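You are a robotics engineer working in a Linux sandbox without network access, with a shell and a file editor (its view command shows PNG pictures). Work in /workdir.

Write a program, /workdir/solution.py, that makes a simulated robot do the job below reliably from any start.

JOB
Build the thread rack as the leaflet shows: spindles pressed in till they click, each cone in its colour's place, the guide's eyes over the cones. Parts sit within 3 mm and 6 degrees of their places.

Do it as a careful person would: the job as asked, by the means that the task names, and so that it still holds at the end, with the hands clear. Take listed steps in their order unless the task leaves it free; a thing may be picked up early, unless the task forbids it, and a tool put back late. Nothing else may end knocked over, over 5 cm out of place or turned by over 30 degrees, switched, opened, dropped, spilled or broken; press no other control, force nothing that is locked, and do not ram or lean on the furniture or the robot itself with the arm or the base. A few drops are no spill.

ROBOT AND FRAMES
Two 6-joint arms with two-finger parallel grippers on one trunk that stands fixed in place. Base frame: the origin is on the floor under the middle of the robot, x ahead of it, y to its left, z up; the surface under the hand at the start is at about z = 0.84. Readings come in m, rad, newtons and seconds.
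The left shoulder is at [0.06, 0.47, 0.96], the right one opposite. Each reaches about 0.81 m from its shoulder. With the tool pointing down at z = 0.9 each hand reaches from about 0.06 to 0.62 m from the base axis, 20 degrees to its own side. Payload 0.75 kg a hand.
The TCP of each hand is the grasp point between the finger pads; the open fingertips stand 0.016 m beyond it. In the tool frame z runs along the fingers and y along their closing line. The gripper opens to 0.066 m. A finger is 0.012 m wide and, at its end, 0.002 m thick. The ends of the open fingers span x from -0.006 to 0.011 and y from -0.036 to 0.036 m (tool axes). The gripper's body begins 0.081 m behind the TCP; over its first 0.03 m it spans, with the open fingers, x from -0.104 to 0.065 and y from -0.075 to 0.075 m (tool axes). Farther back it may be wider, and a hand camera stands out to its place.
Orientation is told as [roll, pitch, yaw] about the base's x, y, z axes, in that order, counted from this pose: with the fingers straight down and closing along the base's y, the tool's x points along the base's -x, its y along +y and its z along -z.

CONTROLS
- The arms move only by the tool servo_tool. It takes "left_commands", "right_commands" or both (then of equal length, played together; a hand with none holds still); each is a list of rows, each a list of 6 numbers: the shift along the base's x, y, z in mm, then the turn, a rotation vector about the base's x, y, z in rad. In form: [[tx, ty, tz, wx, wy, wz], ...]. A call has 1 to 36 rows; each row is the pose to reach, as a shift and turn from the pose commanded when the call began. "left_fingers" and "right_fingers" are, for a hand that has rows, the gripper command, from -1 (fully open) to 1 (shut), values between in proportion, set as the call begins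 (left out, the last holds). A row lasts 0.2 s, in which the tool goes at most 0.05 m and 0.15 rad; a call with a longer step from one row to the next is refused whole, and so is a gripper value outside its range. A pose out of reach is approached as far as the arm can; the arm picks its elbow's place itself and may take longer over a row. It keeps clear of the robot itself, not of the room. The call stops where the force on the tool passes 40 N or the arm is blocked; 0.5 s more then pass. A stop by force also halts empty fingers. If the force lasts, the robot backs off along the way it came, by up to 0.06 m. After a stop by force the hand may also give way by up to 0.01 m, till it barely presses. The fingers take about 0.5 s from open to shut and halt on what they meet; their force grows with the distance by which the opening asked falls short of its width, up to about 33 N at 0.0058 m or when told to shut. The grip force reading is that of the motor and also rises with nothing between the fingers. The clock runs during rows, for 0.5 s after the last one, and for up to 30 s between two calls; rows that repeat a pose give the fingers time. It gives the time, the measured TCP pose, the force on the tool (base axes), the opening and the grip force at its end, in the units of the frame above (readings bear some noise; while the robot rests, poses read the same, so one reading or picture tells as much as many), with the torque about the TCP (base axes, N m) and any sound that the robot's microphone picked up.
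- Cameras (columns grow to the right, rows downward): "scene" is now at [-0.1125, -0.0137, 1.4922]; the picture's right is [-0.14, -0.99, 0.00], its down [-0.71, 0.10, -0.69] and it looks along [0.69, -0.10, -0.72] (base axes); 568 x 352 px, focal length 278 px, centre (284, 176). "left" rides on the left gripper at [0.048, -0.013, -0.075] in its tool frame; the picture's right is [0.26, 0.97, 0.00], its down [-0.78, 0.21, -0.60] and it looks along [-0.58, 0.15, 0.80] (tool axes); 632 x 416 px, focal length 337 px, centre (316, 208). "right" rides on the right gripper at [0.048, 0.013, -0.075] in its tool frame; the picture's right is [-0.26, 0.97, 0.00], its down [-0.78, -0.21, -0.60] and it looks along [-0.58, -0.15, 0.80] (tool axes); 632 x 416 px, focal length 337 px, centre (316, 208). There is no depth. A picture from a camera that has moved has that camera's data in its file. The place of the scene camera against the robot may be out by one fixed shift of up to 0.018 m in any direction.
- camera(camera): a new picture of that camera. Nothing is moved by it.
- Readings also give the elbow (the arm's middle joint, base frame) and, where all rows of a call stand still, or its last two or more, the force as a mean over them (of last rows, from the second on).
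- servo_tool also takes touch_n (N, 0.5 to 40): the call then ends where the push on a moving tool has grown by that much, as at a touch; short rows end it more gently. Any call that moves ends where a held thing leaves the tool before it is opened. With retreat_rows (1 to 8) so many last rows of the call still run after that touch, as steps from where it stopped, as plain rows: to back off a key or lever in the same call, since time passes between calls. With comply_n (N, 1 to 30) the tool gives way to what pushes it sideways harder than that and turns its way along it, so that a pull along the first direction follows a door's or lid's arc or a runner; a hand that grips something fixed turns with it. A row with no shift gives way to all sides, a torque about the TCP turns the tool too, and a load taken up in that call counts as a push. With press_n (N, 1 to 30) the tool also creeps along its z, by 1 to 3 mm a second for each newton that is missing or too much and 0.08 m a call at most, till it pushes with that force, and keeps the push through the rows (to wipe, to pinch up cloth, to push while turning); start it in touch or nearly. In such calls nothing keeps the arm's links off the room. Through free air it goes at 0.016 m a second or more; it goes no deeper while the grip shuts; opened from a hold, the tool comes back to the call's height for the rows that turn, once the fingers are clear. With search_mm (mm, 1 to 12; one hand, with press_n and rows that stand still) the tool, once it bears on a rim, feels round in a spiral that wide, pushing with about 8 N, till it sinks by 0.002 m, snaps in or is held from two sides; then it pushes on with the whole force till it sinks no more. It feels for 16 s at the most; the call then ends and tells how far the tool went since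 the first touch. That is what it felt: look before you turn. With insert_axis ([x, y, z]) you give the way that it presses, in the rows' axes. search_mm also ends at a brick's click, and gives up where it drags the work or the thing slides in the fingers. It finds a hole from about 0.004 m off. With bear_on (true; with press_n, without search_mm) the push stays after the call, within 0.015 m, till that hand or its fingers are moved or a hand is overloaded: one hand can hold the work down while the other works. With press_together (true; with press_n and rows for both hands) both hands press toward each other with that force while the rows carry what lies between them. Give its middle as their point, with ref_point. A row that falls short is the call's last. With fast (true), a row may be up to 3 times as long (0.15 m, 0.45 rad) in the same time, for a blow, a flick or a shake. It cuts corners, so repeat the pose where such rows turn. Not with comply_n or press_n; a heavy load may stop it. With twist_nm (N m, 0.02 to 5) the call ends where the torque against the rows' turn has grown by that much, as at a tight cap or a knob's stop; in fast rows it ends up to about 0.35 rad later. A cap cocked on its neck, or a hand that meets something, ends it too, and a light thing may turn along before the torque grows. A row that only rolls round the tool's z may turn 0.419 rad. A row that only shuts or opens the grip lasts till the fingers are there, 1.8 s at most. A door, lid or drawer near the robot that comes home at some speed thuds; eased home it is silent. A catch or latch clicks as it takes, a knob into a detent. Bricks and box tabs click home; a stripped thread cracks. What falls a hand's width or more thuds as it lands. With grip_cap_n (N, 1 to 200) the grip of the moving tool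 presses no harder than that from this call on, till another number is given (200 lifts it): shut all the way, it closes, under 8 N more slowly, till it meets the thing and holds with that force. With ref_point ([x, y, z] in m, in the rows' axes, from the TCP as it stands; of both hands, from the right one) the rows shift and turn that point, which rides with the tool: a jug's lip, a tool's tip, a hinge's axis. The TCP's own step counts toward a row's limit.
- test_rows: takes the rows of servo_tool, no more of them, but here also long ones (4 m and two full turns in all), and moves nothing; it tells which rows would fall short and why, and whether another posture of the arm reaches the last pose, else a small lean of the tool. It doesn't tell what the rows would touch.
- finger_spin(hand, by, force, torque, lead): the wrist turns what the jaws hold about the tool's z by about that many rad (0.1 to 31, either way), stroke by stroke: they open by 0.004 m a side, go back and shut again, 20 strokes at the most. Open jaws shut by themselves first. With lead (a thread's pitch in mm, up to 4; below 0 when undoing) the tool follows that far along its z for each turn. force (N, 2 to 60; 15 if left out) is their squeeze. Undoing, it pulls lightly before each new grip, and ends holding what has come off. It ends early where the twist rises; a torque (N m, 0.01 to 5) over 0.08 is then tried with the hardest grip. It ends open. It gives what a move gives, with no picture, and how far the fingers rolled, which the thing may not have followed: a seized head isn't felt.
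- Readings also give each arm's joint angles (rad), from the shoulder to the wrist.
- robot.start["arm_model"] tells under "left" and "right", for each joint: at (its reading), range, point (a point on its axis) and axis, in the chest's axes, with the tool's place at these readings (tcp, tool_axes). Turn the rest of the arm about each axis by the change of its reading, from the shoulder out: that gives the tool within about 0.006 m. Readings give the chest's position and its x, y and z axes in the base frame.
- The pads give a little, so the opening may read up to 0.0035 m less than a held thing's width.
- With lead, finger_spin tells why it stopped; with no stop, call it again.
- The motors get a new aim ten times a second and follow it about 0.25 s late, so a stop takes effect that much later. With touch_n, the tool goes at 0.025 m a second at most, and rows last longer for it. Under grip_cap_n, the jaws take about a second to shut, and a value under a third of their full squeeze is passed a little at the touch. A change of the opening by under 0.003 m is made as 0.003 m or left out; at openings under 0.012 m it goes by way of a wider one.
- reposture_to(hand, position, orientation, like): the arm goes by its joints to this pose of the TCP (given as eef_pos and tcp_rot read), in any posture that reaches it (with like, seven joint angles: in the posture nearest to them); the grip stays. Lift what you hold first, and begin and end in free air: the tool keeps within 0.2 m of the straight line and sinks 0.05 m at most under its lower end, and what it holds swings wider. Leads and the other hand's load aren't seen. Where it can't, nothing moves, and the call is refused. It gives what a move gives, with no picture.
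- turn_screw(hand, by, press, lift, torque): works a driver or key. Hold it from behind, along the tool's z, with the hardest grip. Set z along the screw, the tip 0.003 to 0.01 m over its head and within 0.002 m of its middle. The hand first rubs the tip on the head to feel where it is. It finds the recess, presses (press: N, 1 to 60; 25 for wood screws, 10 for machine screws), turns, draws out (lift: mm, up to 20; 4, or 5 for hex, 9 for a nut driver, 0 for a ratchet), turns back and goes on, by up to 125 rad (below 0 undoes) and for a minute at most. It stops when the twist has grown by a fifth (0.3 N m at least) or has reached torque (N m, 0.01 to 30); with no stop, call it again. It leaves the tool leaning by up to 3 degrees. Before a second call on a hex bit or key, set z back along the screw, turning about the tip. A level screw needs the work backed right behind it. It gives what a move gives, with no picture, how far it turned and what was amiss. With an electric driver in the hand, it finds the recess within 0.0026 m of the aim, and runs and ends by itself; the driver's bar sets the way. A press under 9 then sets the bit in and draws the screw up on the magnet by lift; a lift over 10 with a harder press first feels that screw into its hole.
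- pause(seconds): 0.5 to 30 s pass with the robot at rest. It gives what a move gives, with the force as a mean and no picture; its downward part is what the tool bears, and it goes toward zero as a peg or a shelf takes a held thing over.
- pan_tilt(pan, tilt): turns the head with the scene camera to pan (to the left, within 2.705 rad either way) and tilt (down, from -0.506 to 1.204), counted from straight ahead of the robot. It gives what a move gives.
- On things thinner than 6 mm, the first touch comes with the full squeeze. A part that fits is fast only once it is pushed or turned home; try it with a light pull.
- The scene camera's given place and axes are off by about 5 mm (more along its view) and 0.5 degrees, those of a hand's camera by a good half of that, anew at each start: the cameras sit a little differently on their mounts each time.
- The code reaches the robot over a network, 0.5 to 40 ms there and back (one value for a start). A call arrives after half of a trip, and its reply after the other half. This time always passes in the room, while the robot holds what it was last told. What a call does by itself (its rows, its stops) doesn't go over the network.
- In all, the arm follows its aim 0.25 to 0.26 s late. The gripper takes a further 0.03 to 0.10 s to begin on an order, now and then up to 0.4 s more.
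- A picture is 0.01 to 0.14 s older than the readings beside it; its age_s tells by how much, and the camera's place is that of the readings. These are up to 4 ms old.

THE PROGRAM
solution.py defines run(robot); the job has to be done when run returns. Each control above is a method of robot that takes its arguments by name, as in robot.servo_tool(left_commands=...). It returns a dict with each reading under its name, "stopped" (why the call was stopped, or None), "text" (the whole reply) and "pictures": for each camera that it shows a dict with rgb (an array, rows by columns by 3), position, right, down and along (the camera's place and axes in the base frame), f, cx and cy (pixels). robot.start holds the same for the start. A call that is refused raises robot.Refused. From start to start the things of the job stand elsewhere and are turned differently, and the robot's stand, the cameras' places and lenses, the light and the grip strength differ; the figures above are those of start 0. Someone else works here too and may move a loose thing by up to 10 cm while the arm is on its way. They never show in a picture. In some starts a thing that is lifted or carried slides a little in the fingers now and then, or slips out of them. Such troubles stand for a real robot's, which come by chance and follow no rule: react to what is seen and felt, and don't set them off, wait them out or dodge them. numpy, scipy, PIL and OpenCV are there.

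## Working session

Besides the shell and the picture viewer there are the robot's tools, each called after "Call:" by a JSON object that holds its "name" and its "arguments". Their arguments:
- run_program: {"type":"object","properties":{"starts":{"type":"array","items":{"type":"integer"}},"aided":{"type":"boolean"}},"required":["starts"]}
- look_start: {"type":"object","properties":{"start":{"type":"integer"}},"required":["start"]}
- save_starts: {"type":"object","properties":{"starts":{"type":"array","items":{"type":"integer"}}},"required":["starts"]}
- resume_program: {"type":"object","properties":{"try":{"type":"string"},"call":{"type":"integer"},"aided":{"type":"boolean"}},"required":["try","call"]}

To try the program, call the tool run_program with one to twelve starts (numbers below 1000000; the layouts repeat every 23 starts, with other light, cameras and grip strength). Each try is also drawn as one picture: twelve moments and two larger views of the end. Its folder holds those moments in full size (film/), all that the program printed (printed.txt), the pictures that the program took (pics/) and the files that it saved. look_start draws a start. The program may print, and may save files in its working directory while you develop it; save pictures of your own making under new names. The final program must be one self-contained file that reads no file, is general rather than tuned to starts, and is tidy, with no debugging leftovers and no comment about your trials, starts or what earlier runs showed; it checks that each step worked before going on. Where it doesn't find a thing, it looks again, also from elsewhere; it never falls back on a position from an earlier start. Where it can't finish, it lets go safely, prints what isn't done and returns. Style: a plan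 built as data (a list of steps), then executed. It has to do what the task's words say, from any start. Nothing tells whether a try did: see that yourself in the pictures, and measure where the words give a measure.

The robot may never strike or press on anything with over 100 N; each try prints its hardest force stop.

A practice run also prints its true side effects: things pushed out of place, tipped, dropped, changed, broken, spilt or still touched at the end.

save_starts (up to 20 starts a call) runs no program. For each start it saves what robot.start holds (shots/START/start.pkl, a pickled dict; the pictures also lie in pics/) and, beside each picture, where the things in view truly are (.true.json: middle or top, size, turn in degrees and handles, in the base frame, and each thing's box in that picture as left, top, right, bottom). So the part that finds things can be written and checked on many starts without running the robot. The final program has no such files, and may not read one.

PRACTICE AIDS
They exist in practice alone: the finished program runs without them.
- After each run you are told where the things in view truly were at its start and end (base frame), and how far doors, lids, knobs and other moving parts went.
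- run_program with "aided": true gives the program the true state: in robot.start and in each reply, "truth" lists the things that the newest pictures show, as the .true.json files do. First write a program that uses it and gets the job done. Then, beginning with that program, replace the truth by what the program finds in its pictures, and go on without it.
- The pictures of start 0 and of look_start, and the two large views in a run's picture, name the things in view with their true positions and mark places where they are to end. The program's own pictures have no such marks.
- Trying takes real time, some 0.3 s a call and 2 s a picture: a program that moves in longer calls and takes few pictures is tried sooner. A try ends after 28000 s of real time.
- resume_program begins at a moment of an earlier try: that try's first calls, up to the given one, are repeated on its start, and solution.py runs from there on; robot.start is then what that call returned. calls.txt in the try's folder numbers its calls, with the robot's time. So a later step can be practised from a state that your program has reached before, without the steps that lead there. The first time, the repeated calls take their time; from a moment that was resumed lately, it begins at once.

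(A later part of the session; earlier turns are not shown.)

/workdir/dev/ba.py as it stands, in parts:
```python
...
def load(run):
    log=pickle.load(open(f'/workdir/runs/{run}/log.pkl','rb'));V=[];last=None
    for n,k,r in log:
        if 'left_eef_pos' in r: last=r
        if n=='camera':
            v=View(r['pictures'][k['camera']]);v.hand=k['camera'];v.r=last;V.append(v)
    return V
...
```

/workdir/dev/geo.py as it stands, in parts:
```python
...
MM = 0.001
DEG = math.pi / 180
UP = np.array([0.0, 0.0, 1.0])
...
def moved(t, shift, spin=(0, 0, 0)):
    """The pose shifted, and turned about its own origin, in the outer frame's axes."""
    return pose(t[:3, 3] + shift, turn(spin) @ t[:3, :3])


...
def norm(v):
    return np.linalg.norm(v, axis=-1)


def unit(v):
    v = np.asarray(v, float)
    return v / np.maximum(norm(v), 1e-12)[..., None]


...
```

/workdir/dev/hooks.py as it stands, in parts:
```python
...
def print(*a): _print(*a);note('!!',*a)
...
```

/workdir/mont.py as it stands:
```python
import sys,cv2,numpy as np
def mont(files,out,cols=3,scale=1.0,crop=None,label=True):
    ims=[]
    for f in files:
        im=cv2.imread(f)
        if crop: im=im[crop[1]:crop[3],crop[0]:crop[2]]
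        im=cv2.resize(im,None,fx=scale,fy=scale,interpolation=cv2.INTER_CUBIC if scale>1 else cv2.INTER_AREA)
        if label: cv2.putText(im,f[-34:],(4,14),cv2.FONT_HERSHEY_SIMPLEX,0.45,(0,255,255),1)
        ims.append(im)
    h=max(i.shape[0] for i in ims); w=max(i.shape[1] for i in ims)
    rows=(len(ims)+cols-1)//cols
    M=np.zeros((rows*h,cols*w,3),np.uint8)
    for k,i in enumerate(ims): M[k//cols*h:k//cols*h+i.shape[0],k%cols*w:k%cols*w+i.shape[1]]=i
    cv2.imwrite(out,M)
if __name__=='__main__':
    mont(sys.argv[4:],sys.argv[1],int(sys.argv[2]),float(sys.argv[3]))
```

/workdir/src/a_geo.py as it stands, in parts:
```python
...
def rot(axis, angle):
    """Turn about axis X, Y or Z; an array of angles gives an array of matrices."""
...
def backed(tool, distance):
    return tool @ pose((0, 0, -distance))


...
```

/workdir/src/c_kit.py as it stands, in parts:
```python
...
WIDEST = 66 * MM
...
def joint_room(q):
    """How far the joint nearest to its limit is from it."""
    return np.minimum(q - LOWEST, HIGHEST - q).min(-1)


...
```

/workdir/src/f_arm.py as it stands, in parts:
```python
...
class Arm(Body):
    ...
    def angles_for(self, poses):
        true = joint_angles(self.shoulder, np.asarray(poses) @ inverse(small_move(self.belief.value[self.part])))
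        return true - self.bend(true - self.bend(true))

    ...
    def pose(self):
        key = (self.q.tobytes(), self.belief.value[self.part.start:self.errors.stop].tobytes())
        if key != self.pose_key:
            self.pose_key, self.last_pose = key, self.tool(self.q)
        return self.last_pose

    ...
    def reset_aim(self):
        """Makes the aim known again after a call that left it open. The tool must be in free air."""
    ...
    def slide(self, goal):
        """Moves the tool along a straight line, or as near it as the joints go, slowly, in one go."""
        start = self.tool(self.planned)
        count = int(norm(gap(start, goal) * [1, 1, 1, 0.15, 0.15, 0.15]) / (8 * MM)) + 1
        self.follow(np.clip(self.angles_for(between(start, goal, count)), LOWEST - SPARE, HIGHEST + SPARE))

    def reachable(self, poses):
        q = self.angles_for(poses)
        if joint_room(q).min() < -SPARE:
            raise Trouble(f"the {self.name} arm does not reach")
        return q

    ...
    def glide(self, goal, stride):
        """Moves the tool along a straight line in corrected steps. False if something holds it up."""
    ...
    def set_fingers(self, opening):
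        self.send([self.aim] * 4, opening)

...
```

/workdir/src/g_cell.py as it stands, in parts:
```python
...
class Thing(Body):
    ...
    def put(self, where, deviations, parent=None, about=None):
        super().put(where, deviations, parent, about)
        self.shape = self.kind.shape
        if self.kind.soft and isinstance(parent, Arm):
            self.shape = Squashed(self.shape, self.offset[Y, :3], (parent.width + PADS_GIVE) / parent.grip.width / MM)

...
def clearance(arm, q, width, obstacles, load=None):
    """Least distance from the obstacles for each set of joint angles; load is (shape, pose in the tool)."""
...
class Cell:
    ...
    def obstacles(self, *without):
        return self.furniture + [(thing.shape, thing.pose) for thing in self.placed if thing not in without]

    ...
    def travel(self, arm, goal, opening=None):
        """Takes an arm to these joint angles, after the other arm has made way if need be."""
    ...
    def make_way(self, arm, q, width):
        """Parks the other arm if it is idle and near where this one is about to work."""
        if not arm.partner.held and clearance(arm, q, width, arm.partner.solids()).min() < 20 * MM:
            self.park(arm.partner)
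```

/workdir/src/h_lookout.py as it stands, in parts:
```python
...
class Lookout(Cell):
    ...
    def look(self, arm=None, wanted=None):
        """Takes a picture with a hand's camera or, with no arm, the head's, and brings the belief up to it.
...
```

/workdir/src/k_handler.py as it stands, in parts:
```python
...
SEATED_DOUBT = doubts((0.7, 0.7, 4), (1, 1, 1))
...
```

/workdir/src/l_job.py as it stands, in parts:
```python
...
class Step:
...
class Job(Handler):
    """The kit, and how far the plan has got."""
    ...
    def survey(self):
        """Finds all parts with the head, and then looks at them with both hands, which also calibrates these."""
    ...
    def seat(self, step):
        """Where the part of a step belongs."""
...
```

View /workdir/runs/043_start141/film.png

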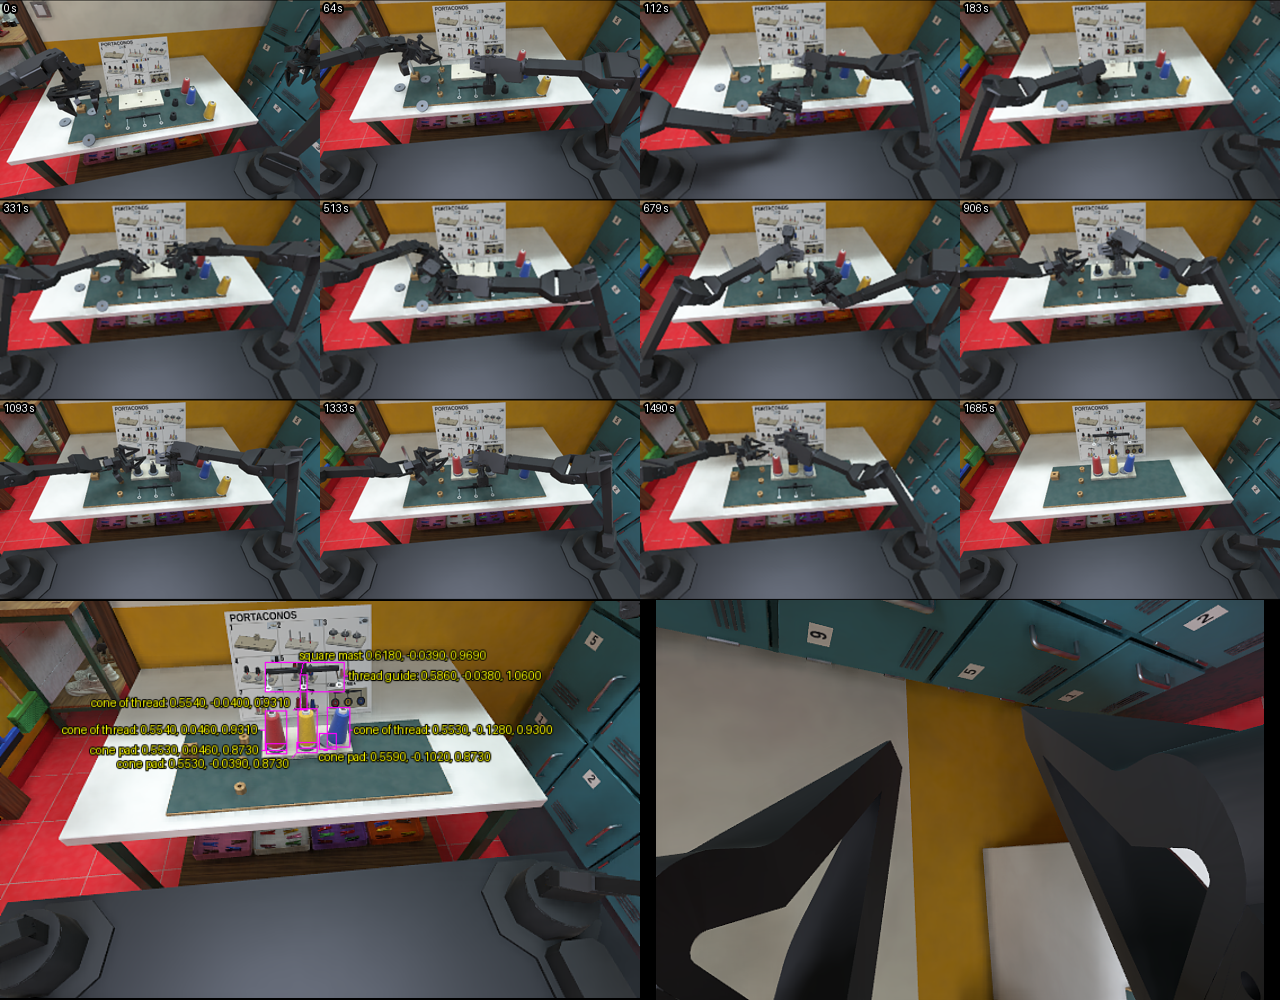

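```bash
cd /workdir && cat > /tmp/t2.py <<'EOF'
import pickle,numpy as np
log=pickle.load(open('/workdir/runs/043_start141/log.pkl','rb'))
last=None
for i,(n,k,r) in enumerate(log):
    for x in r.get('truth') or []:
        c=np.array(x['centre'])
        if i>220 and x['name'] in('cone pad','cone holder','spindle') and abs(c[0]-.553)<.03 and abs(c[1]+.12)<.035 and c[2]<.97:
            key=(x['name'],tuple(c.round(4)),round(x['tilt']))
            last=last or {}
            if last.get(x['name']) is None or np.abs(np.array(key[1])-last[x['name']][1]).max()>.0007: print(i,n,k if n=='camera' else '',key);last[x['name']]=key
EOF
python3 /tmp/t2.py
```

```text
221 servo_tool  ('cone pad', (np.float64(0.552), np.float64(-0.125), np.float64(0.932)), 1)
221 servo_tool  ('spindle', (np.float64(0.553), np.float64(-0.125), np.float64(0.899)), 0)
223 camera {'camera': 'left'} ('cone pad', (np.float64(0.553), np.float64(-0.125), np.float64(0.931)), 1)
224 servo_tool  ('cone pad', (np.float64(0.553), np.float64(-0.124), np.float64(0.928)), 1)
225 servo_tool  ('cone pad', (np.float64(0.554), np.float64(-0.124), np.float64(0.927)), 1)
226 servo_tool  ('cone pad', (np.float64(0.553), np.float64(-0.124), np.float64(0.873)), 0)
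356 servo_tool  ('cone pad', (np.float64(0.553), np.float64(-0.112), np.float64(0.874)), 0)
356 servo_tool  ('spindle', (np.float64(0.552), np.float64(-0.123), np.float64(0.899)), 0)
358 camera {'camera': 'left'} ('cone pad', (np.float64(0.554), np.float64(-0.111), np.float64(0.874)), 1)
359 camera {'camera': 'scene'} ('spindle', (np.float64(0.553), np.float64(-0.123), np.float64(0.899)), 0)
360 servo_tool  ('cone pad', (np.float64(0.551), np.float64(-0.11), np.float64(0.873)), 0)
402 servo_tool  ('spindle', (np.float64(0.552), np.float64(-0.123), np.float64(0.899)), 1)
405 servo_tool  ('cone pad', (np.float64(0.55), np.float64(-0.11), np.float64(0.874)), 0)
405 servo_tool  ('spindle', (np.float64(0.553), np.float64(-0.123), np.float64(0.899)), 1)
416 servo_tool  ('cone pad', (np.float64(0.549), np.float64(-0.11), np.float64(0.873)), 0)
419 servo_tool  ('cone pad', (np.float64(0.548), np.float64(-0.11), np.float64(0.873)), 0)
421 servo_tool  ('cone pad', (np.float64(0.549), np.float64(-0.11), np.float64(0.873)), 0)
437 servo_tool  ('cone pad', (np.float64(0.548), np.float64(-0.11), np.float64(0.873)), 0)
438 servo_tool  ('cone pad', (np.float64(0.548), np.float64(-0.11), np.float64(0.874)), 0)
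439 servo_tool  ('cone pad', (np.float64(0.548), np.float64(-0.11), np.float64(0.873)), 0)
441 servo_tool  ('cone pad', (np.float64(0.547), np.float64(-0.11), np.float64(0.873)), 0)
444 camera {'camera': 'left'} ('cone pad', (np.float64(0.543), np.float64(-0.115), np.float64(0.873)), 0)
444 camera {'camera': 'left'} ('spindle', (np.float64(0.554), np.float64(-0.124), np.float64(0.899)), 0)
446 servo_tool  ('cone pad', (np.float64(0.542), np.float64(-0.116), np.float64(0.873)), 0)
449 servo_tool  ('cone pad', (np.float64(0.542), np.float64(-0.117), np.float64(0.873)), 0)
451 servo_tool  ('cone pad', (np.float64(0.541), np.float64(-0.118), np.float64(0.873)), 0)
452 servo_tool  ('cone pad', (np.float64(0.541), np.float64(-0.119), np.float64(0.873)), 0)
453 servo_tool  ('cone pad', (np.float64(0.541), np.float64(-0.118), np.float64(0.873)), 0)
465 servo_tool  ('cone pad', (np.float64(0.541), np.float64(-0.119), np.float64(0.873)), 0)
466 servo_tool  ('cone pad', (np.float64(0.54), np.float64(-0.12), np.float64(0.873)), 0)
478 servo_tool  ('cone holder', (np.float64(0.554), np.float64(-0.122), np.float64(0.969)), 1)
479 servo_tool  ('cone holder', (np.float64(0.555), np.float64(-0.123), np.float64(0.967)), 1)
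480 servo_tool  ('cone holder', (np.float64(0.554), np.float64(-0.124), np.float64(0.963)), 1)
481 servo_tool  ('cone holder', (np.float64(0.554), np.float64(-0.123), np.float64(0.962)), 1)
483 servo_tool  ('cone holder', (np.float64(0.554), np.float64(-0.123), np.float64(0.96)), 1)
484 servo_tool  ('cone holder', (np.float64(0.554), np.float64(-0.123), np.float64(0.956)), 1)
485 servo_tool  ('cone pad', (np.float64(0.54), np.float64(-0.12), np.float64(0.874)), 0)
485 servo_tool  ('cone holder', (np.float64(0.554), np.float64(-0.123), np.float64(0.954)), 1)
485 servo_tool  ('spindle', (np.float64(0.554), np.float64(-0.123), np.float64(0.899)), 0)
486 servo_tool  ('cone holder', (np.float64(0.555), np.float64(-0.123), np.float64(0.952)), 1)
487 servo_tool  ('cone pad', (np.float64(0.54), np.float64(-0.123), np.float64(0.874)), 0)
487 servo_tool  ('cone holder', (np.float64(0.554), np.float64(-0.124), np.float64(0.949)), 1)
487 servo_tool  ('spindle', (np.float64(0.554), np.float64(-0.124), np.float64(0.899)), 0)
488 servo_tool  ('cone pad', (np.float64(0.54), np.float64(-0.124), np.float64(0.874)), 0)
488 servo_tool  ('cone holder', (np.float64(0.555), np.float64(-0.124), np.float64(0.947)), 1)
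490 camera {'camera': 'left'} ('cone pad', (np.float64(0.544), np.float64(-0.134), np.float64(0.874)), 0)
490 camera {'camera': 'left'} ('cone holder', (np.float64(0.554), np.float64(-0.125), np.float64(0.944)), 1)
491 servo_tool  ('cone pad', (np.float64(0.545), np.float64(-0.134), np.float64(0.874)), 0)
491 servo_tool  ('cone holder', (np.float64(0.555), np.float64(-0.124), np.float64(0.94)), 1)
492 servo_tool  ('cone holder', (np.float64(0.555), np.float64(-0.124), np.float64(0.933)), 1)
493 servo_tool  ('cone pad', (np.float64(0.544), np.float64(-0.134), np.float64(0.874)), 0)
493 servo_tool  ('cone holder', (np.float64(0.554), np.float64(-0.123), np.float64(0.928)), 0)
493 servo_tool  ('spindle', (np.float64(0.553), np.float64(-0.123), np.float64(0.899)), 0)
494 servo_tool  ('cone holder', (np.float64(0.554), np.float64(-0.123), np.float64(0.921)), 0)
495 servo_tool  ('cone holder', (np.float64(0.554), np.float64(-0.123), np.float64(0.914)), 0)
496 servo_tool  ('cone holder', (np.float64(0.554), np.float64(-0.123), np.float64(0.906)), 0)
497 servo_tool  ('cone holder', (np.float64(0.554), np.float64(-0.123), np.float64(0.9)), 0)
498 servo_tool  ('cone holder', (np.float64(0.554), np.float64(-0.123), np.float64(0.896)), 0)
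499 servo_tool  ('cone holder', (np.float64(0.553), np.float64(-0.123), np.float64(0.896)), 0)
502 camera {'camera': 'scene'} ('cone holder', (np.float64(0.553), np.float64(-0.124), np.float64(0.896)), 0)
516 servo_tool  ('cone holder', (np.float64(0.553), np.float64(-0.123), np.float64(0.896)), 0)
517 servo_tool  ('cone holder', (np.float64(0.553), np.float64(-0.124), np.float64(0.896)), 0)
556 servo_tool  ('cone holder', (np.float64(0.554), np.float64(-0.124), np.float64(0.896)), 0)
557 servo_tool  ('cone holder', (np.float64(0.554), np.float64(-0.123), np.float64(0.896)), 0)
620 servo_tool  ('cone pad', (np.float64(0.543), np.float64(-0.134), np.float64(0.874)), 0)
656 servo_tool  ('cone pad', (np.float64(0.543), np.float64(-0.134), np.float64(0.873)), 0)
656 servo_tool  ('cone holder', (np.float64(0.553), np.float64(-0.123), np.float64(0.896)), 0)
660 servo_tool  ('cone pad', (np.float64(0.542), np.float64(-0.133), np.float64(0.873)), 0)
667 servo_tool  ('cone pad', (np.float64(0.541), np.float64(-0.132), np.float64(0.873)), 0)
673 servo_tool  ('cone pad', (np.float64(0.54), np.float64(-0.131), np.float64(0.873)), 0)
679 servo_tool  ('cone pad', (np.float64(0.54), np.float64(-0.13), np.float64(0.873)), 0)
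680 servo_tool  ('cone pad', (np.float64(0.539), np.float64(-0.13), np.float64(0.873)), 0)
684 servo_tool  ('cone pad', (np.float64(0.539), np.float64(-0.129), np.float64(0.873)), 0)
686 servo_tool  ('cone pad', (np.float64(0.539), np.float64(-0.128), np.float64(0.873)), 0)
687 servo_tool  ('cone pad', (np.float64(0.538), np.float64(-0.128), np.float64(0.873)), 0)
688 servo_tool  ('cone pad', (np.float64(0.538), np.float64(-0.127), np.float64(0.873)), 0)
690 servo_tool  ('cone pad', (np.float64(0.538), np.float64(-0.126), np.float64(0.873)), 0)
691 servo_tool  ('cone pad', (np.float64(0.537), np.float64(-0.125), np.float64(0.873)), 0)
696 servo_tool  ('cone pad', (np.float64(0.537), np.float64(-0.124), np.float64(0.873)), 0)
700 servo_tool  ('cone pad', (np.float64(0.537), np.float64(-0.123), np.float64(0.873)), 0)
708 servo_tool  ('cone pad', (np.float64(0.537), np.float64(-0.122), np.float64(0.873)), 0)
714 servo_tool  ('cone pad', (np.float64(0.537), np.float64(-0.121), np.float64(0.873)), 0)
719 servo_tool  ('cone pad', (np.float64(0.537), np.float64(-0.12), np.float64(0.873)), 0)
724 servo_tool  ('cone pad', (np.float64(0.537), np.float64(-0.118), np.float64(0.873)), 0)
728 servo_tool  ('cone pad', (np.float64(0.537), np.float64(-0.117), np.float64(0.873)), 0)
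734 servo_tool  ('cone pad', (np.float64(0.537), np.float64(-0.116), np.float64(0.873)), 0)
735 servo_tool  ('cone pad', (np.float64(0.538), np.float64(-0.116), np.float64(0.873)), 0)
738 servo_tool  ('cone pad', (np.float64(0.538), np.float64(-0.115), np.float64(0.873)), 0)
740 servo_tool  ('cone pad', (np.float64(0.538), np.float64(-0.114), np.float64(0.873)), 0)
745 servo_tool  ('cone pad', (np.float64(0.539), np.float64(-0.113), np.float64(0.873)), 0)
748 servo_tool  ('cone pad', (np.float64(0.539), np.float64(-0.112), np.float64(0.873)), 0)
749 servo_tool  ('cone pad', (np.float64(0.54), np.float64(-0.111), np.float64(0.873)), 0)
756 servo_tool  ('cone pad', (np.float64(0.54), np.float64(-0.11), np.float64(0.873)), 0)
757 servo_tool  ('cone pad', (np.float64(0.541), np.float64(-0.11), np.float64(0.873)), 0)
761 servo_tool  ('cone pad', (np.float64(0.541), np.float64(-0.109), np.float64(0.873)), 0)
763 servo_tool  ('cone pad', (np.float64(0.542), np.float64(-0.108), np.float64(0.873)), 0)
765 servo_tool  ('cone pad', (np.float64(0.543), np.float64(-0.107), np.float64(0.873)), 0)
767 servo_tool  ('cone pad', (np.float64(0.544), np.float64(-0.107), np.float64(0.873)), 0)
772 servo_tool  ('cone pad', (np.float64(0.544), np.float64(-0.106), np.float64(0.873)), 0)
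774 servo_tool  ('cone pad', (np.float64(0.545), np.float64(-0.106), np.float64(0.873)), 0)
778 servo_tool  ('cone pad', (np.float64(0.547), np.float64(-0.105), np.float64(0.873)), 0)
779 servo_tool  ('cone pad', (np.float64(0.547), np.float64(-0.104), np.float64(0.873)), 0)
780 servo_tool  ('cone pad', (np.float64(0.548), np.float64(-0.104), np.float64(0.873)), 0)
782 camera {'camera': 'left'} ('cone pad', (np.float64(0.549), np.float64(-0.104), np.float64(0.873)), 0)
783 servo_tool  ('cone pad', (np.float64(0.55), np.float64(-0.104), np.float64(0.873)), 0)
784 servo_tool  ('cone pad', (np.float64(0.55), np.float64(-0.103), np.float64(0.873)), 0)
789 servo_tool  ('cone pad', (np.float64(0.551), np.float64(-0.103), np.float64(0.873)), 0)
793 servo_tool  ('cone pad', (np.float64(0.552), np.float64(-0.103), np.float64(0.873)), 0)
798 camera {'camera': 'left'} ('cone pad', (np.float64(0.553), np.float64(-0.103), np.float64(0.873)), 0)
799 servo_tool  ('cone pad', (np.float64(0.554), np.float64(-0.102), np.float64(0.873)), 0)
803 servo_tool  ('cone pad', (np.float64(0.555), np.float64(-0.102), np.float64(0.873)), 0)
807 servo_tool  ('cone pad', (np.float64(0.556), np.float64(-0.102), np.float64(0.873)), 0)
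809 camera {'camera': 'right'} ('cone pad', (np.float64(0.557), np.float64(-0.102), np.float64(0.873)), 0)
811 servo_tool  ('cone pad', (np.float64(0.558), np.float64(-0.102), np.float64(0.873)), 0)
812 servo_tool  ('cone pad', (np.float64(0.56), np.float64(-0.102), np.float64(0.873)), 0)
```

```bash
cd /workdir && awk '/== call.*pad middle/{f=1} f{print} /== call.*holder left/{exit}' runs/043_start141/detail.txt | sed -E 's/ (boa|red|yel|blu|gui|fin|mas)[0-9]+\/[0-9]+(\[[^]]*\])?//g' | cut -c1-220 | sed -n 14,56p; cat > /tmp/t2.py <<'EOF'
import pickle,numpy as np
log=pickle.load(open('/workdir/runs/043_start141/log.pkl','rb'))
for i in range(346,360):
    n,k,r=log[i]
    print(i,n,list(k)[:2],'%.1f'%r.get('t',0),r.get('heard'),[(x['name'][-4:],[round(v*1000,1) for v in x['centre']],round(x['tilt'],1)) for x in r.get('truth') or [] if x['name'] in('cone pad','thread rack base')])
EOF
python3 /tmp/t2.py
```

```text
#322 look left 3.3s pad72/98[5 -3 0] 
  > plan_legs #322 0.1s pad L35/5(0.6)
  > watch #326 4.8s right
#327 look left 2.7s bas92/139[4 -3 0] pad90/67[5 -3 1] pad78/38[5 -4 1] pad84/98[5 -4 0] hol99/26[4 -3 0] spi82/104[4 -3 0] spi65/18[5 -3 0] 
#328 look right 5.3s bas93/162[4 -3 0] pad83/108[5 -3 1] pad87/65[4 -4 0] spi69/82[4 -3 0] spi72/91[5 -3 0] 
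      step l z 974.2 miss [ 0.4  0.9 -5. ] F [10.5 -8.5  0.5] w 52.7
      step l z 970.0 miss [ 0.1 -0.2 -1.7] F [10.6 -9.3  0.6] w 52.7
      step l z 965.7 miss [-0.1  0.4 -3.9] F [ 9.  -7.5  1. ] w 52.7
#332 look left 3.2s bas90/125[5 -3 0] pad87/74[5 -3 1] pad78/30[5 -4 1] pad79/97[5 -3 1] spi79/85[4 -3 0] spi73/26[5 -3 0] 
#333 look right 7.7s bas94/158[5 -3 0] pad85/103[5 -3 1] pad90/64[5 -3 0] spi73/78[4 -3 0] spi68/87[5 -3 0] 
      step l z 963.8 miss [0.1 0.3 3.9] F [ 0.3 -1.4  1.8] w 52.7
      step l z 962.1 miss [-0.2  0.1  2.6] F [ 2.2 -1.6 -0.3] w 52.7
      step l z 960.3 miss [-0.9  0.2  2.2] F [ 0.7 -1.   0. ] w 52.7
      step l z 958.0 miss [-0.2  0.2  2.3] F [ 2.5 -2.3  1.7] w 52.7
      step l z 955.6 miss [-0.5  0.4 -0.1] F [ 1.7 -1.8  2. ] w 52.7
      step l z 953.3 miss [ 0.5 -0.2  2.1] F [ 4.  -3.   1.8] w 52.7
      step l z 950.9 miss [ 0.5 -0.4  1.6] F [ 4.9 -3.1  2.8] w 52.7
      step l z 948.6 miss [ 0.4 -0.5 -0.6] F [ 1.6 -0.3  3.3] w 52.7
      step l z 946.2 miss [ 0.4 -0.3  0. ] F [-2.6  1.4  1.7] w 52.7
      step l z 943.8 miss [-0.4 -0.5 -1.3] F [-1.   0.5  2.3] w 52.7
#344 look left 2.1s bas98/80[5 -3 0] pad81/89[5 -3 1] pad87/87[5 -3 0] spi87/42[4 -3 0] spi72/57[5 -3 0] 
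#345 look right 6.4s bas94/159[5 -3 0] pad84/102[5 -3 1] pad85/67[5 -4 0] spi72/73[4 -3 0] spi74/57[5 -3 0] 
  > enter #345 104.0s rel [-0.   0.3 61.6] tilt [0.1 0.3 0. ] sd [0.2 0.2 0.2]
      step l z 937.0 miss [-0.6 -0.5 -0.8] F [ 0.3 -1.7  1.9] w 52.7
      step l z 930.4 miss [-0.4  0.6 -1.7] F [-0.7  1.3  3.9] w 52.7
      step l z 923.8 miss [-0.5  0.4  0.1] F [ 0.1 -0.4  2.2] w 52.7
      step l z 917.2 miss [-0.2 -0.7  0.6] F [ 0.4 -1.2  2.5] w 52.7
      step l z 910.7 miss [-0.2 -0.4  0.2] F [1.2 0.2 3. ] w 52.7
      step l z 904.1 miss [-0.6  0.   0.3] F [ 0.7 -1.4  3.8] w 52.7
      step l z 897.5 miss [-0.3 -0.5  0.4] F [ 0.4 -0.8  1.9] w 52.7
      step l z 890.9 miss [ 0.2  0.4 -1.4] F [1.  0.5 2.8] w 52.7
      step l z 884.3 miss [-0.2  0.2 -0.4] F [ 0.9 -1.2  1.6] w 52.7
#357 look right 1.2s bas95/164[4 -4 0] pad83/105[5 -3 0] pad89/98[5 -3 0] spi75/78[4 -4 0] spi74/85[5 -3 0] 
#358 look left 8.6s bas75/139[4 -4 0] pad69/47[5 -3 0] pad92/107[5 -3 1] spi75/107[5 -3 0] 
  > leave_in_seat #358 35.3s 
== call 358 t=777 pad left [-0.1 -0.6 -0.2]
#359 look head 15.1s bas91/122[4 -4 0] pad85/37[4 -3 1] pad37/17[3 -15 -1] pad94/42[5 -3 1] hol91/17[4 -3 0] hol90/26[5 -3 0] spi85/18[4 -4 0] spi83/28[4 -4 0] spi88/30[5 -3 0] 
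  > plan_legs #359 6.0s holder R54/21(3.4)
   #360 servo_tool {'right_fingers': -0.696969696969697} heard: pop
#361 look right 6.3s bas71/90[4 -4 0] pad27/105[6 -16  1] hol95/155[4 -3 0] hol95/20[4 -3 0] spi86/19[4 -4 0] 
#363 look right 5.9s bas58/92[4 -4 0] pad32/56[6 -16  1] hol95/154[4 -3 0] hol93/17[4 -3 0] 
      step r z 883.2 miss [-0.6  0.5 -0.3] F [0.1 0.7 2.4] w 55.6
      step r z 880.4 miss [-0.8  0.3 -0.3] F [0.5 1.6 2.3] w 55.6
346 servo_tool ['left_commands'] 767.5 None [(' pad', [553.0, -124.0, 873.0], 0), (' pad', [552.0, -40.0, 873.0], 0), (' pad', [553.0, 45.0, 929.0], 1), ('base', [575.0, -40.0, 873.0], 0)]
347 servo_tool ['left_commands'] 768.2 None [(' pad', [553.0, -124.0, 873.0], 0), (' pad', [552.0, -40.0, 873.0], 0), (' pad', [553.0, 45.0, 923.0], 1), ('base', [575.0, -40.0, 873.0], 0)]
348 servo_tool ['left_commands'] 768.9 None [(' pad', [553.0, -124.0, 873.0], 0), (' pad', [552.0, -40.0, 873.0], 0), (' pad', [553.0, 45.0, 914.0], 1), ('base', [575.0, -40.0, 873.0], 0)]
349 servo_tool ['left_commands'] 769.6 None [(' pad', [553.0, -124.0, 873.0], 0), (' pad', [552.0, -40.0, 873.0], 0), (' pad', [553.0, 46.0, 908.0], 1), ('base', [575.0, -40.0, 873.0], 0)]
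350 servo_tool ['left_commands'] 770.4 None [(' pad', [553.0, -124.0, 873.0], 0), (' pad', [552.0, -40.0, 873.0], 0), (' pad', [553.0, 45.0, 901.0], 1), ('base', [575.0, -40.0, 873.0], 0)]
351 servo_tool ['left_commands'] 771.1 None [(' pad', [553.0, -124.0, 873.0], 0), (' pad', [552.0, -40.0, 873.0], 0), (' pad', [553.0, 45.0, 894.0], 1), ('base', [575.0, -40.0, 873.0], 0)]
352 servo_tool ['left_commands'] 771.8 None [(' pad', [553.0, -124.0, 873.0], 0), (' pad', [552.0, -40.0, 873.0], 0), (' pad', [553.0, 46.0, 888.0], 1), ('base', [575.0, -40.0, 873.0], 0)]
353 servo_tool ['left_commands'] 772.5 None [(' pad', [553.0, -124.0, 873.0], 0), (' pad', [552.0, -40.0, 873.0], 0), (' pad', [553.0, 45.0, 883.0], 2), ('base', [575.0, -40.0, 873.0], 0)]
354 servo_tool ['left_commands'] 773.3 None [(' pad', [553.0, -124.0, 873.0], 0), (' pad', [552.0, -40.0, 873.0], 0), (' pad', [553.0, 45.0, 875.0], 2), ('base', [575.0, -40.0, 873.0], 0)]
355 servo_tool ['left_commands', 'left_fingers'] 774.8 None [(' pad', [553.0, -124.0, 873.0], 0), (' pad', [552.0, -40.0, 873.0], 0), (' pad', [553.0, 45.0, 873.0], 0), ('base', [575.0, -40.0, 873.0], 0)]
356 servo_tool ['left_commands'] 776.7 None [(' pad', [553.0, -112.0, 874.0], 0), (' pad', [552.0, -39.0, 873.0], 0), (' pad', [553.0, 46.0, 873.0], 0), ('base', [575.0, -38.0, 873.0], 0)]
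357 camera ['camera'] 0.0 None [(' pad', [553.0, -112.0, 874.0], 0), (' pad', [552.0, -39.0, 873.0], 0), (' pad', [553.0, 46.0, 873.0], 0), ('base', [575.0, -38.0, 873.0], 0)]
358 camera ['camera'] 0.0 None [(' pad', [554.0, -111.0, 874.0], 1), (' pad', [552.0, -39.0, 873.0], 0), (' pad', [553.0, 46.0, 873.0], 0), ('base', [575.0, -38.0, 873.0], 0)]
359 camera ['camera'] 0.0 None [(' pad', [554.0, -111.0, 874.0], 2), (' pad', [553.0, -39.0, 873.0], 0), (' pad', [553.0, 46.0, 873.0], 0), ('base', [575.0, -38.0, 873.0], 0)]
```

```bash
cd /workdir && cat > dev/jumps.py <<'EOF'
"""things that moved by themselves between two replies"""
import pickle,numpy as np,glob,sys,re
for d in sorted(sum((glob.glob('/workdir/runs/'+p+'_*') for p in sys.argv[1:]),[])):
    try: log=pickle.load(open(d+'/log.pkl','rb'))
    except Exception: continue
    prev=None;out=[]
    for i,(n,k,r) in enumerate(log):
        tr=r.get('truth')
        if not tr or 'left_eef_pos' not in r: continue
        hands=np.array([r['left_eef_pos'],r['right_eef_pos']])
        if prev is not None:
            ptr,phands=prev
            for name in {x['name'] for x in tr}:
                a=[np.array(x['centre']) for x in ptr if x['name']==name];b=[np.array(x['centre']) for x in tr if x['name']==name]
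                gone=[p for p in a if not any(np.linalg.norm(p-q)<.006 for q in b)];new=[q for q in b if not any(np.linalg.norm(p-q)<.006 for p in a)]
                if len(gone)==1 and len(new)==1 and len(a)==len(b):
                    dist=min(np.linalg.norm(np.vstack([hands,phands])-gone[0],axis=1))
                    mv=new[0]-gone[0]
                    if dist>.11 and np.linalg.norm(mv)<.11 and abs(mv[2])<.015 and name!='square mast': out.append('#%d %s %s by %s hand %.0f'%(i,name[-6:],(gone[0]*1000).round().astype(int),(mv*1000).round().astype(int),dist*1000))
        prev=(tr,hands)
    if out: print(d.split('/')[-1],'; '.join(out[:4]))
EOF
python3 dev/jumps.py 030 031 032 033 034 036 043 2>&1 | cut -c1-260
```

```text
034_start64 #319 ne pad [ 502 -175  873] by [-7 -7  2] hand 164
034_start66 #587 pindle [553 -40 899] by [  0 -85   0] hand 133
034_start70 #195 holder [ 463 -227  869] by [17 -1  0] hand 335
034_start77 #611 pindle [ 553 -125  899] by [-1 85  0] hand 144
034_start91 #539 pindle [503 -90 899] by [ 0 85  0] hand 157
034_start98 #153 ne pad [416 251 855] by [-86 -66   0] hand 264; #348  guide [374 -90 862] by [30 38  0] hand 144
036_start72 #227 holder [ 412 -193  869] by [ 98 -37   0] hand 178
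036_start96 #36 ne pad [488 251 855] by [6 1 0] hand 114
043_start132 #489 holder [ 515 -303  869] by [71 -8  0] hand 282
043_start138 #561 pindle [ 503 -175  899] by [ 0 85  0] hand 195
043_start141 #356 ne pad [ 553 -124  873] by [ 0 12  1] hand 175
```

```bash
cd /workdir && grep -n "heard" runs/043_start141/detail.txt | cut -c1-120; echo; grep -n "heard" runs/034_start64/detail.txt | cut -c1-120; echo; grep -c "pop" runs/0[34]*/detail.txt | grep -v ":0"; ls runs/ | grep start64; python3 - <<'EOF'
import pickle
log=pickle.load(open('/workdir/runs/043_start141/log.pkl','rb'))
print(log[360][2]['text'][:1500])
print([x for x in log[359][2]['truth'] if x['name'] in('cone pad','spindle')])
EOF
```

```text
68:   #84 servo_tool {} heard: snap
108:   #129 servo_tool {} heard: snap
151:   #176 servo_tool {} heard: snap
324:   #360 servo_tool {'right_fingers': -0.696969696969697} heard: pop
455:   #493 servo_tool {} heard: snap

48:   #66 servo_tool {} heard: snap
90:   #113 servo_tool {} heard: snap
133:   #157 servo_tool {} heard: snap

runs/043_start141/detail.txt:1
034_start64
037_start64
038_start64
t: 787.2
left_eef_pos: [0.5306, 0.0812, 0.927]
left_tcp_rot: [-0.035, 0.597, 2.033]
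left_force: [5.5, -4.1, -0.7]
left_wrist_torque: [-0.03, -0.04, 0.08]
left_gripper_width: 0.0657
left_finger_force: 0.1
left_joint angles: [0.613, 0.599, 0.0, 1.251, 0.346, 0.77, 2.471]
left_elbow: [0.2378, 0.3449, 1.1738]
right_eef_pos: [0.3644, -0.1823, 0.9067]
right_tcp_rot: [0.033, 0.889, 2.59]
right_force: [-2.0, -5.8, 1.3]
right_wrist_torque: [0.09, -0.08, -0.03]
right_gripper_width: 0.0556
right_finger_force: 0.0
right_joint angles: [1.133, 0.407, 0.0, 1.806, -0.929, 1.285, -0.997]
right_elbow: [0.1341, -0.3129, 1.212]
right joints allow a turn about the tool's z of: [4.014, -1.92]
chest position: [0.0, 0.0002, 0.9601]
chest axes: [[1.0, 0.0, 0.0], [0.0, 1.0, 0.0], [0.0, 0.0, 1.0]]
head pan, tilt: [-0.099, 0.901]
heard: pop
[{'name': 'cone pad', 'centre': [0.554, -0.111, 0.874], 'size': [0.056, 0.056, 0.009], 'yaw': 23.0, 'tilt': 2, 'foot_top_z': [0.869, 0.88]}, {'name': 'cone pad', 'centre': [0.553, -0.039, 0.873], 'size': [0.056, 0.056, 0.009], 'yaw': 171.0, 'tilt': 0, 'foot_top_z': [0.869, 0.878]}, {'name': 'cone pad', 'centre': [0.553, 0.046, 0.873], 'size': [0.056, 0.056, 0.009], 'yaw': -2.0, 'tilt': 0, 'foot_top_z': [0.869, 0.878]}, {'name': 'spindle', 'centre': [0.553, -0.123, 0.899], 'size': [0.01, 0.01, 0.09], 'yaw': -147.0, 'tilt': 0, 'foot_top_z': [0.854, 0.944]}, {'name': 'spindle', 'centre': [0.553, -0.038, 0.899], 'size': [0.01, 0.01, 0.09], 'yaw': 166.0, 'tilt': 0, 'foot_top_z': [0.854, 0.944]}, {'name': 'spindle', 'centre': [0.553, 0.047, 0.899], 'size': [0.01, 0.01, 0.09], 'yaw': -173.0, 'tilt': 0, 'foot_top_z': [0.854, 0.944]}]
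```

```bash
cd /workdir && cat build.py; cat src/a_geo.py | sed -n 1,115p; grep -n "PAD\b\|SPINDLE\b\|FINGERS\|PALM" src/c_kit.py src/b_solids.py; grep -n "def grip_axes" -A8 src/*.py
```

```text
#!/usr/bin/env python3
"""build.py [experiment.py [run call]] : final build, or dev build with hooks and an experiment"""
import glob,sys,pickle,base64,zlib
s=''.join(open(f).read().rstrip('\n')+'\n\n\n' for f in sorted(glob.glob('/workdir/src/*.py'))).rstrip('\n')+'\n'
if len(sys.argv)>1:
    s+=open('/workdir/dev/dbg.py').read()+open('/workdir/dev/state.py').read()+open('/workdir/dev/hooks.py').read()
    st=None
    if len(sys.argv)>2:
        st=pickle.load(open(glob.glob(f'/workdir/runs/{sys.argv[2]}/states.pkl')[0],'rb'))[int(sys.argv[3])]
    s+='RESUME=pickle.loads(zlib.decompress(base64.b64decode(%r)))\n'%base64.b64encode(zlib.compress(pickle.dumps(st)))
    s+=open('/workdir/dev/'+sys.argv[1]).read()+'\ndef run(robot): dev_run(robot,body)\n'
open('/workdir/solution.py','w').write(s);compile(s,'solution.py','exec');print(s.count('\n'),'lines')
"""Builds the thread rack of the leaflet with a two-armed robot."""
import contextlib
import dataclasses
import functools
import itertools
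import math

import cv2
import numpy as np
from scipy import ndimage, optimize, spatial
from scipy.spatial.transform import Rotation

# ---------------------------------------------------------------------------
# Poses: 4 x 4 matrices in metres
# ---------------------------------------------------------------------------
MM = 0.001
DEG = math.pi / 180
X, Y, Z = range(3)
UP = np.array([0.0, 0.0, 1.0])
TOOL_DOWN = np.diag([-1.0, 1.0, -1.0])


def turn(vector):
    return cv2.Rodrigues(np.asarray(vector, float))[0]


def turn_of(matrix):
    return Rotation.from_matrix(matrix[:3, :3]).as_rotvec()


def rot(axis, angle):
    """Turn about axis X, Y or Z; an array of angles gives an array of matrices."""
    i, j = (axis + 1) % 3, (axis + 2) % 3
    out = np.zeros(np.shape(angle) + (3, 3))
    out[..., axis, axis] = 1
    out[..., i, i] = out[..., j, j] = np.cos(angle)
    out[..., j, i] = np.sin(angle)
    out[..., i, j] = -out[..., j, i]
    return out


def pose(place=(0, 0, 0), rotation=None):
    out = np.eye(4)
    out[:3, 3] = place
    if rotation is not None:
        out[:3, :3] = rotation
    return out


def inverse(t):
    return pose(-t[:3, :3].T @ t[:3, 3], t[:3, :3].T)


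def apply(t, points):
    return np.asarray(points, float) @ t[:3, :3].T + t[:3, 3]


def moved(t, shift, spin=(0, 0, 0)):
    """The pose shifted, and turned about its own origin, in the outer frame's axes."""
    return pose(t[:3, 3] + shift, turn(spin) @ t[:3, :3])


def lifted(t, height):
    return moved(t, UP * height)


def backed(tool, distance):
    return tool @ pose((0, 0, -distance))


def gap(a, b):
    """Shift and turn that take pose a to pose b."""
    return np.r_[b[:3, 3] - a[:3, 3], turn_of(b[:3, :3] @ a[:3, :3].T)]


def small_move(six):
    return pose(six[:3], turn(six[3:]))


def adjoint(t):
    """Takes a small shift and turn from a pose's own axes to the outer frame."""
    out = np.zeros((6, 6))
    out[:3, :3] = out[3:, 3:] = t[:3, :3]
    out[:3, 3:] = np.cross(t[:3, 3], t[:3, :3].T).T
    return out


def between(a, b, count):
    """Poses on the straight way from a to b, without a."""
    step = gap(a, b) / count
    return [moved(a, step[:3] * i, step[3:] * i) for i in range(1, count + 1)]


def norm(v):
    return np.sqrt(np.square(v).sum(-1))


def unit(v):
    v = np.asarray(v, float)
    return v / np.maximum(norm(v), 1e-12)[..., None]


def lean(t):
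    """Angle between a pose's z axis and the vertical."""
    return math.acos(np.clip(t[2, 2], -1, 1))


def heading(v):
    return math.atan2(v[1], v[0])


def wrap(a, period=2 * math.pi):
    return (a + period / 2) % period - period / 2


src/c_kit.py:44:SPINDLE = round_shape([Frustum(0, 5, 84, 5), Frustum(84, 5, 90, 3.4)], [(0, 5), (84, 5), (90, 3.4)])
src/c_kit.py:45:PAD = round_shape([Frustum(0, 27.9, 9, 27.9, 5.6)], [(0, 27.9), (9, 27.9), (9, 5.6), (0, 5.6)])
src/c_kit.py:82:FINGERS = {side: make_finger(side) for side in (1, -1)}
src/c_kit.py:83:PALM = Shape([block(-30, 26, -75, 75, -111, -83), block(-30, 30, -30, 30, -175, -111),
src/c_kit.py:147:def grip_axes(azimuth, tilt):
src/c_kit.py-148-    """The tool's axes with level fingers and the camera on top, leaning from straight down by tilt."""
src/c_kit.py-149-    return rot(Z, azimuth) @ rot(Y, -tilt) @ np.diag([1.0, -1.0, -1.0])
src/c_kit.py-150-
src/c_kit.py-151-
```

```bash
cd /workdir && cat > dev/x13.py <<'EOF'
def tr(job,label):
    job.robot.pause(seconds=.5) if 0 else None
    print(label,[(x['name'][-4:],[round(v*1000) for v in x['centre']],x['tilt']) for x in job.robot.truth['now'] if x['name'] in('cone pad','spindle','thread rack base') and (x['centre'][1]<-.08 or 'base' in x['name'])],[a.heard[-12:] for a in job.arms][:1])
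def body(robot):
    job=Job(robot);job.survey()
    for a in job.arms: a.reset_aim()
    step=Step('pad','right');pad=job.done[step];seat=job.seat(step)
    job.look();tr(job,'start')
    T=job.robot.truth['now']
    tp=min((x for x in T if x['name']=='cone pad'),key=lambda x:x['centre'][1]);ts=min((x for x in T if x['name']=='spindle'),key=lambda x:x['centre'][1])
    off=(np.array(tp['centre'])-ts['centre'])*[1,1,0]
    pad.put(moved(seat.pose,off),SEATED_DOUBT*3,seat.host)
    d=unit(off);roll=16*DEG
    def tools():
        out=[]
        mid=seat.pose[:3,3]+d*(norm(off)+23*MM)/2+UP*8.5*MM
        y=d*math.cos(roll)-UP*math.sin(roll);z=-UP*math.cos(roll)-d*math.sin(roll)
        for s,t in itertools.product((1,-1),range(-50,51,10)):
            R=np.c_[np.cross(s*y,z),s*y,z]@rot(Y,t*DEG)
            out.append(pose(mid-R@[.004,0,.015],R))
        return np.array(out)
    best=[]
    for arm in job.arms:
        P=tools();q=arm.angles_for(P);q2=arm.angles_for(backed(P,.075))
        room=np.minimum(joint_room(q),joint_room(q2));cl=clearance(arm,q,54*MM,job.obstacles(pad,job.base))
        best+=[(min(room[i],.3)+20*min(cl[i],.004)-.3*abs(P[i,Z,X]),i,arm) for i in range(len(P))]
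    c,i,arm=max(best,key=lambda b:b[0]);print('best',c,i,arm.name)
    goal=tools()[i]
    job.make_way(arm,arm.angles_for([goal,backed(goal,.075)]),WIDEST)
    job.travel(arm,arm.reachable(backed(goal,.075)),54*MM)
    job.look(arm);arm.slide(backed(tools()[i],.02));job.look(arm);tr(job,'above')
    print(arm.glide(tools()[i],5*MM));job.look(arm);tr(job,'down')
    for k in range(4):
        arm.set_fingers(0);job.look(arm);print('w',arm.width,arm.force);tr(job,'shut')
    arm.set_fingers(54*MM);arm.slide(backed(goal,.075));job.look(arm);tr(job,'left')
    job.robot.pause(seconds=10);job.look(arm);tr(job,'later')
EOF
./build.py x13.py 043_start141 358
```

```text
2625 lines
```

Call:
{"name": "resume_program", "arguments": {"try": "043_start141", "call": 358, "aided": true}}

```text
start 141: the program ran to its end; ended at 825 s after 27 calls; force stops 0; side effects: none; picture: runs/044_start141/film.png
truly, at the start (base frame, m): cone pad middle [0.355, 0.223, 0.854], turned 38.0 degrees; cone holder middle [0.412, -0.193, 0.869], turned -27.0 degrees; cone pad middle [0.5, 0.364, 0.844], turned 81.0 degrees; cone holder middle [0.51, -0.23, 0.869], turned -90.0 degrees; cone pad middle [0.537, 0.227, 0.855], turned 118.0 degrees; cone holder middle [0.601, -0.204, 0.869], turned 25.0 degrees; cone of thread middle [0.605, -0.32, 0.904], turned -90.0 degrees; cone of thread middle [0.387, -0.379, 0.904], turned -42.0 degrees; cone of thread middle [0.51, -0.32, 0.904], turned -90.0 degrees; square mast middle [0.56, 0.285, 0.951], turned -90.0 degrees; thread guide middle [0.424, -0.04, 0.862], turned -90.0 degrees; spindle middle [0.415, 0.14, 0.896], turned -90.0 degrees; spindle middle [0.51, 0.14, 0.896], turned -90.0 degrees; spindle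 middle [0.605, 0.14, 0.896], turned -90.0 degrees; thread kit board middle [0.51, -0.04, 0.86], turned -90.0 degrees; thread rack base middle [0.575, -0.04, 0.873], turned -90.0 degrees
truly, at the end (base frame, m): cone pad middle [0.55, -0.11, 0.873], turned 41.0 degrees; cone holder middle [0.412, -0.193, 0.869], turned -27.0 degrees; cone pad middle [0.553, -0.039, 0.873], turned 171.0 degrees; cone holder middle [0.51, -0.23, 0.869], turned -90.0 degrees; cone pad middle [0.553, 0.046, 0.873], turned -2.0 degrees; cone holder middle [0.601, -0.204, 0.869], turned 25.0 degrees; cone of thread middle [0.605, -0.32, 0.904], turned -90.0 degrees; cone of thread middle [0.387, -0.379, 0.904], turned -42.0 degrees; cone of thread middle [0.51, -0.32, 0.904], turned -90.0 degrees; square mast middle [0.56, 0.285, 0.951], turned -90.0 degrees; thread guide middle [0.424, -0.04, 0.862], turned -90.0 degrees; spindle middle [0.553, -0.124, 0.899], turned -129.0 degrees; spindle middle [0.553, -0.038, 0.899], turned 166.0 degrees; spindle middle [0.553, 0.047, 0.899], turned -172.0 degrees; thread kit board middle [0.51, -0.04, 0.86], turned -90.0 degrees; thread rack base middle [0.575, -0.038, 0.873], turned -90.0 degrees
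start [(' pad', [554, -112, 874], 1), ('base', [575, -38, 873], 0)] ['']
best 0.38 16 right
above [(' pad', [550, -110, 873], 0), ('ndle', [553, -124, 899], 0), ('base', [575, -38, 873], 0)] ['']
True
down [(' pad', [550, -110, 873], 0), ('ndle', [553, -124, 899], 0), ('base', [575, -38, 873], 0)] ['']
w 0.0 [-2.  -1.7  2.1]
shut [(' pad', [550, -110, 873], 0), ('ndle', [553, -124, 899], 0), ('base', [575, -38, 873], 0)] ['']
w 0.0 [-0.9 -1.1  1.7]
shut [(' pad', [550, -110, 873], 0), ('ndle', [553, -124, 899], 0), ('base', [575, -38, 873], 0)] ['']
w 0.0 [-0.6 -0.3  2.2]
shut [(' pad', [550, -110, 873], 0), ('ndle', [553, -124, 899], 0), ('base', [575, -38, 873], 0)] ['']
w 0.0 [-0.3 -0.3  2. ]
shut [(' pad', [550, -110, 873], 0), ('ndle', [553, -124, 899], 0), ('base', [575, -38, 873], 0)] ['']
left [(' pad', [550, -110, 873], 0), ('ndle', [553, -124, 899], 0), ('base', [575, -38, 873], 0)] ['']
later [(' pad', [550, -110, 873], 0), ('ndle', [553, -124, 899], 0), ('base', [575, -38, 873], 0)] ['']
calls 28 pics 10 t 825.4 real 91
```

```bash
cd /workdir; ls runs/044_start141/; cut -c1-200 runs/044_start141/detail.txt | head -30; python3 -c "
from mont import mont
import glob
f=sorted(glob.glob('runs/044_start141/o0*.jpg'))
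mont(f[1:5],'v/m.png',2,.5)"
```

```text
calls.txt
detail.txt
film
film.png
log.pkl
looks.pkl
o0003.jpg
o0007.jpg
o0009.jpg
o0014.jpg
o0016.jpg
o0018.jpg
o0020.jpg
o0022.jpg
o0025.jpg
o0027.jpg
pics
printed.txt
solution.py
states.pkl
#3 look head 1.4s boa96/105 bas92/117[4 -4 0] red88/84[4 -4 0] blu89/86[4 -3 0] pad87/36[4 -3 1] pad45/17[3 -14 -1] pad95/43[5 -3 1] hol91/17[4 -3 0] hol90/27[5 -3 0] spi86/18 spi82/28[4 -4 0] spi88/3
!! start [(' pad', [554, -112, 874], 1), ('base', [575, -38, 873], 0)] ['']
!! best 0.38 16 right
   #4 servo_tool {'right_fingers': -0.6363636363636362} heard: pop
#7 look right 1.5s boa94/14 bas74/250[4 -4 0] red89/42[4 -4 0] blu91/18[4 -4 0] pad85/39[4 -3 0] pad12/133 hol81/74[4 -4 0] hol76/130[4 -4 0] spi60/112[4 -3 0] fin97/77 fin90/77 
#9 look right 1.0s boa94/12 bas74/150[4 -4 0] pad73/36[4 -3 1] pad13/119 hol88/89[4 -4 0] hol75/113[4 -4 0] spi64/46[4 -3 0] fin91/77 fin92/77 
!! above [(' pad', [550, -110, 873], 0), ('ndle', [553, -124, 899], 0), ('base', [575, -38, 873], 0)] ['']
      step r z 906.4 miss [ 0.7 -0.9  0.9] F [-2.  -0.5  1.9] w 53.6
      step r z 901.7 miss [-0.3 -0.  -0.4] F [1.1 0.8 2.3] w 53.6
      step r z 896.9 miss [0.1 0.3 0.7] F [1.9 1.4 2.4] w 53.6
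      step r z 892.2 miss [0.9 0.1 1.1] F [-2.3 -0.8  0.1] w 53.6
!! True
#14 look right 1.4s bas74/151[4 -4 0] pad67/27[4 -3 1] pad13/106 hol86/65[4 -4 0] hol77/109[4 -4 0] spi58/20[4 -3 0] fin95/77 fin82/61 
!! down [(' pad', [550, -110, 873], 0), ('ndle', [553, -124, 899], 0), ('base', [575, -38, 873], 0)] ['']
#16 look right 1.2s bas66/53[4 -4 0] pad63/28[4 -3 1] pad9/72 hol82/63[4 -4 0] spi68/41[4 -3 0] fin88/35 fin20/35 
!! w 0.0 [-2.  -1.7  2.1]
!! shut [(' pad', [550, -110, 873], 0), ('ndle', [553, -124, 899], 0), ('base', [575, -38, 873], 0)] ['']
#18 look right 1.4s bas63/52[4 -4 0] pad72/27[4 -3 1] pad11/71 hol88/61[4 -4 0] spi65/41[4 -3 0] fin86/36 fin17/35 
!! w 0.0 [-0.9 -1.1  1.7]
!! shut [(' pad', [550, -110, 873], 0), ('ndle', [553, -124, 899], 0), ('base', [575, -38, 873], 0)] ['']
#20 look right 1.1s bas68/52[4 -4 0] pad76/25[4 -3 1] pad8/71 hol89/61[4 -4 0] spi59/41[4 -3 0] fin85/36 fin17/35 
!! w 0.0 [-0.6 -0.3  2.2]
!! shut [(' pad', [550, -110, 873], 0), ('ndle', [553, -124, 899], 0), ('base', [575, -38, 873], 0)] ['']
#22 look right 1.2s bas67/52[4 -4 0] pad80/24[4 -3 1] pad12/67 hol88/61[4 -4 0] spi62/40[4 -3 0] fin88/36 fin19/34 
!! w 0.0 [-0.3 -0.3  2. ]
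!! shut [(' pad', [550, -110, 873], 0), ('ndle', [553, -124, 899], 0), ('base', [575, -38, 873], 0)] ['']
#25 look right 1.7s boa95/15 bas80/242[4 -4 0] red91/39[4 -4 0] blu90/22[4 -4 0] pad81/49[4 -3 1] pad17/133 hol83/81[4 -4 0] hol80/126[4 -4 0] spi61/113[4 -3 0] fin96/76 fin88/77 
!! left [(' pad', [550, -110, 873], 0), ('ndle', [553, -124, 899], 0), ('base', [575, -38, 873], 0)] ['']
#27 look right 1.8s boa97/15 bas81/253[4 -4 0] red90/46[4 -4 0] blu98/22[4 -4 0] pad86/46[4 -3 1] pad15/133 hol85/75[4 -4 0] hol82/129[4 -4 0] spi60/111[4 -3 0] fin96/76 fin88/77 
!! later [(' pad', [550, -110, 873], 0), ('ndle', [553, -124, 899], 0), ('base', [575, -38, 873], 0)] ['']
```

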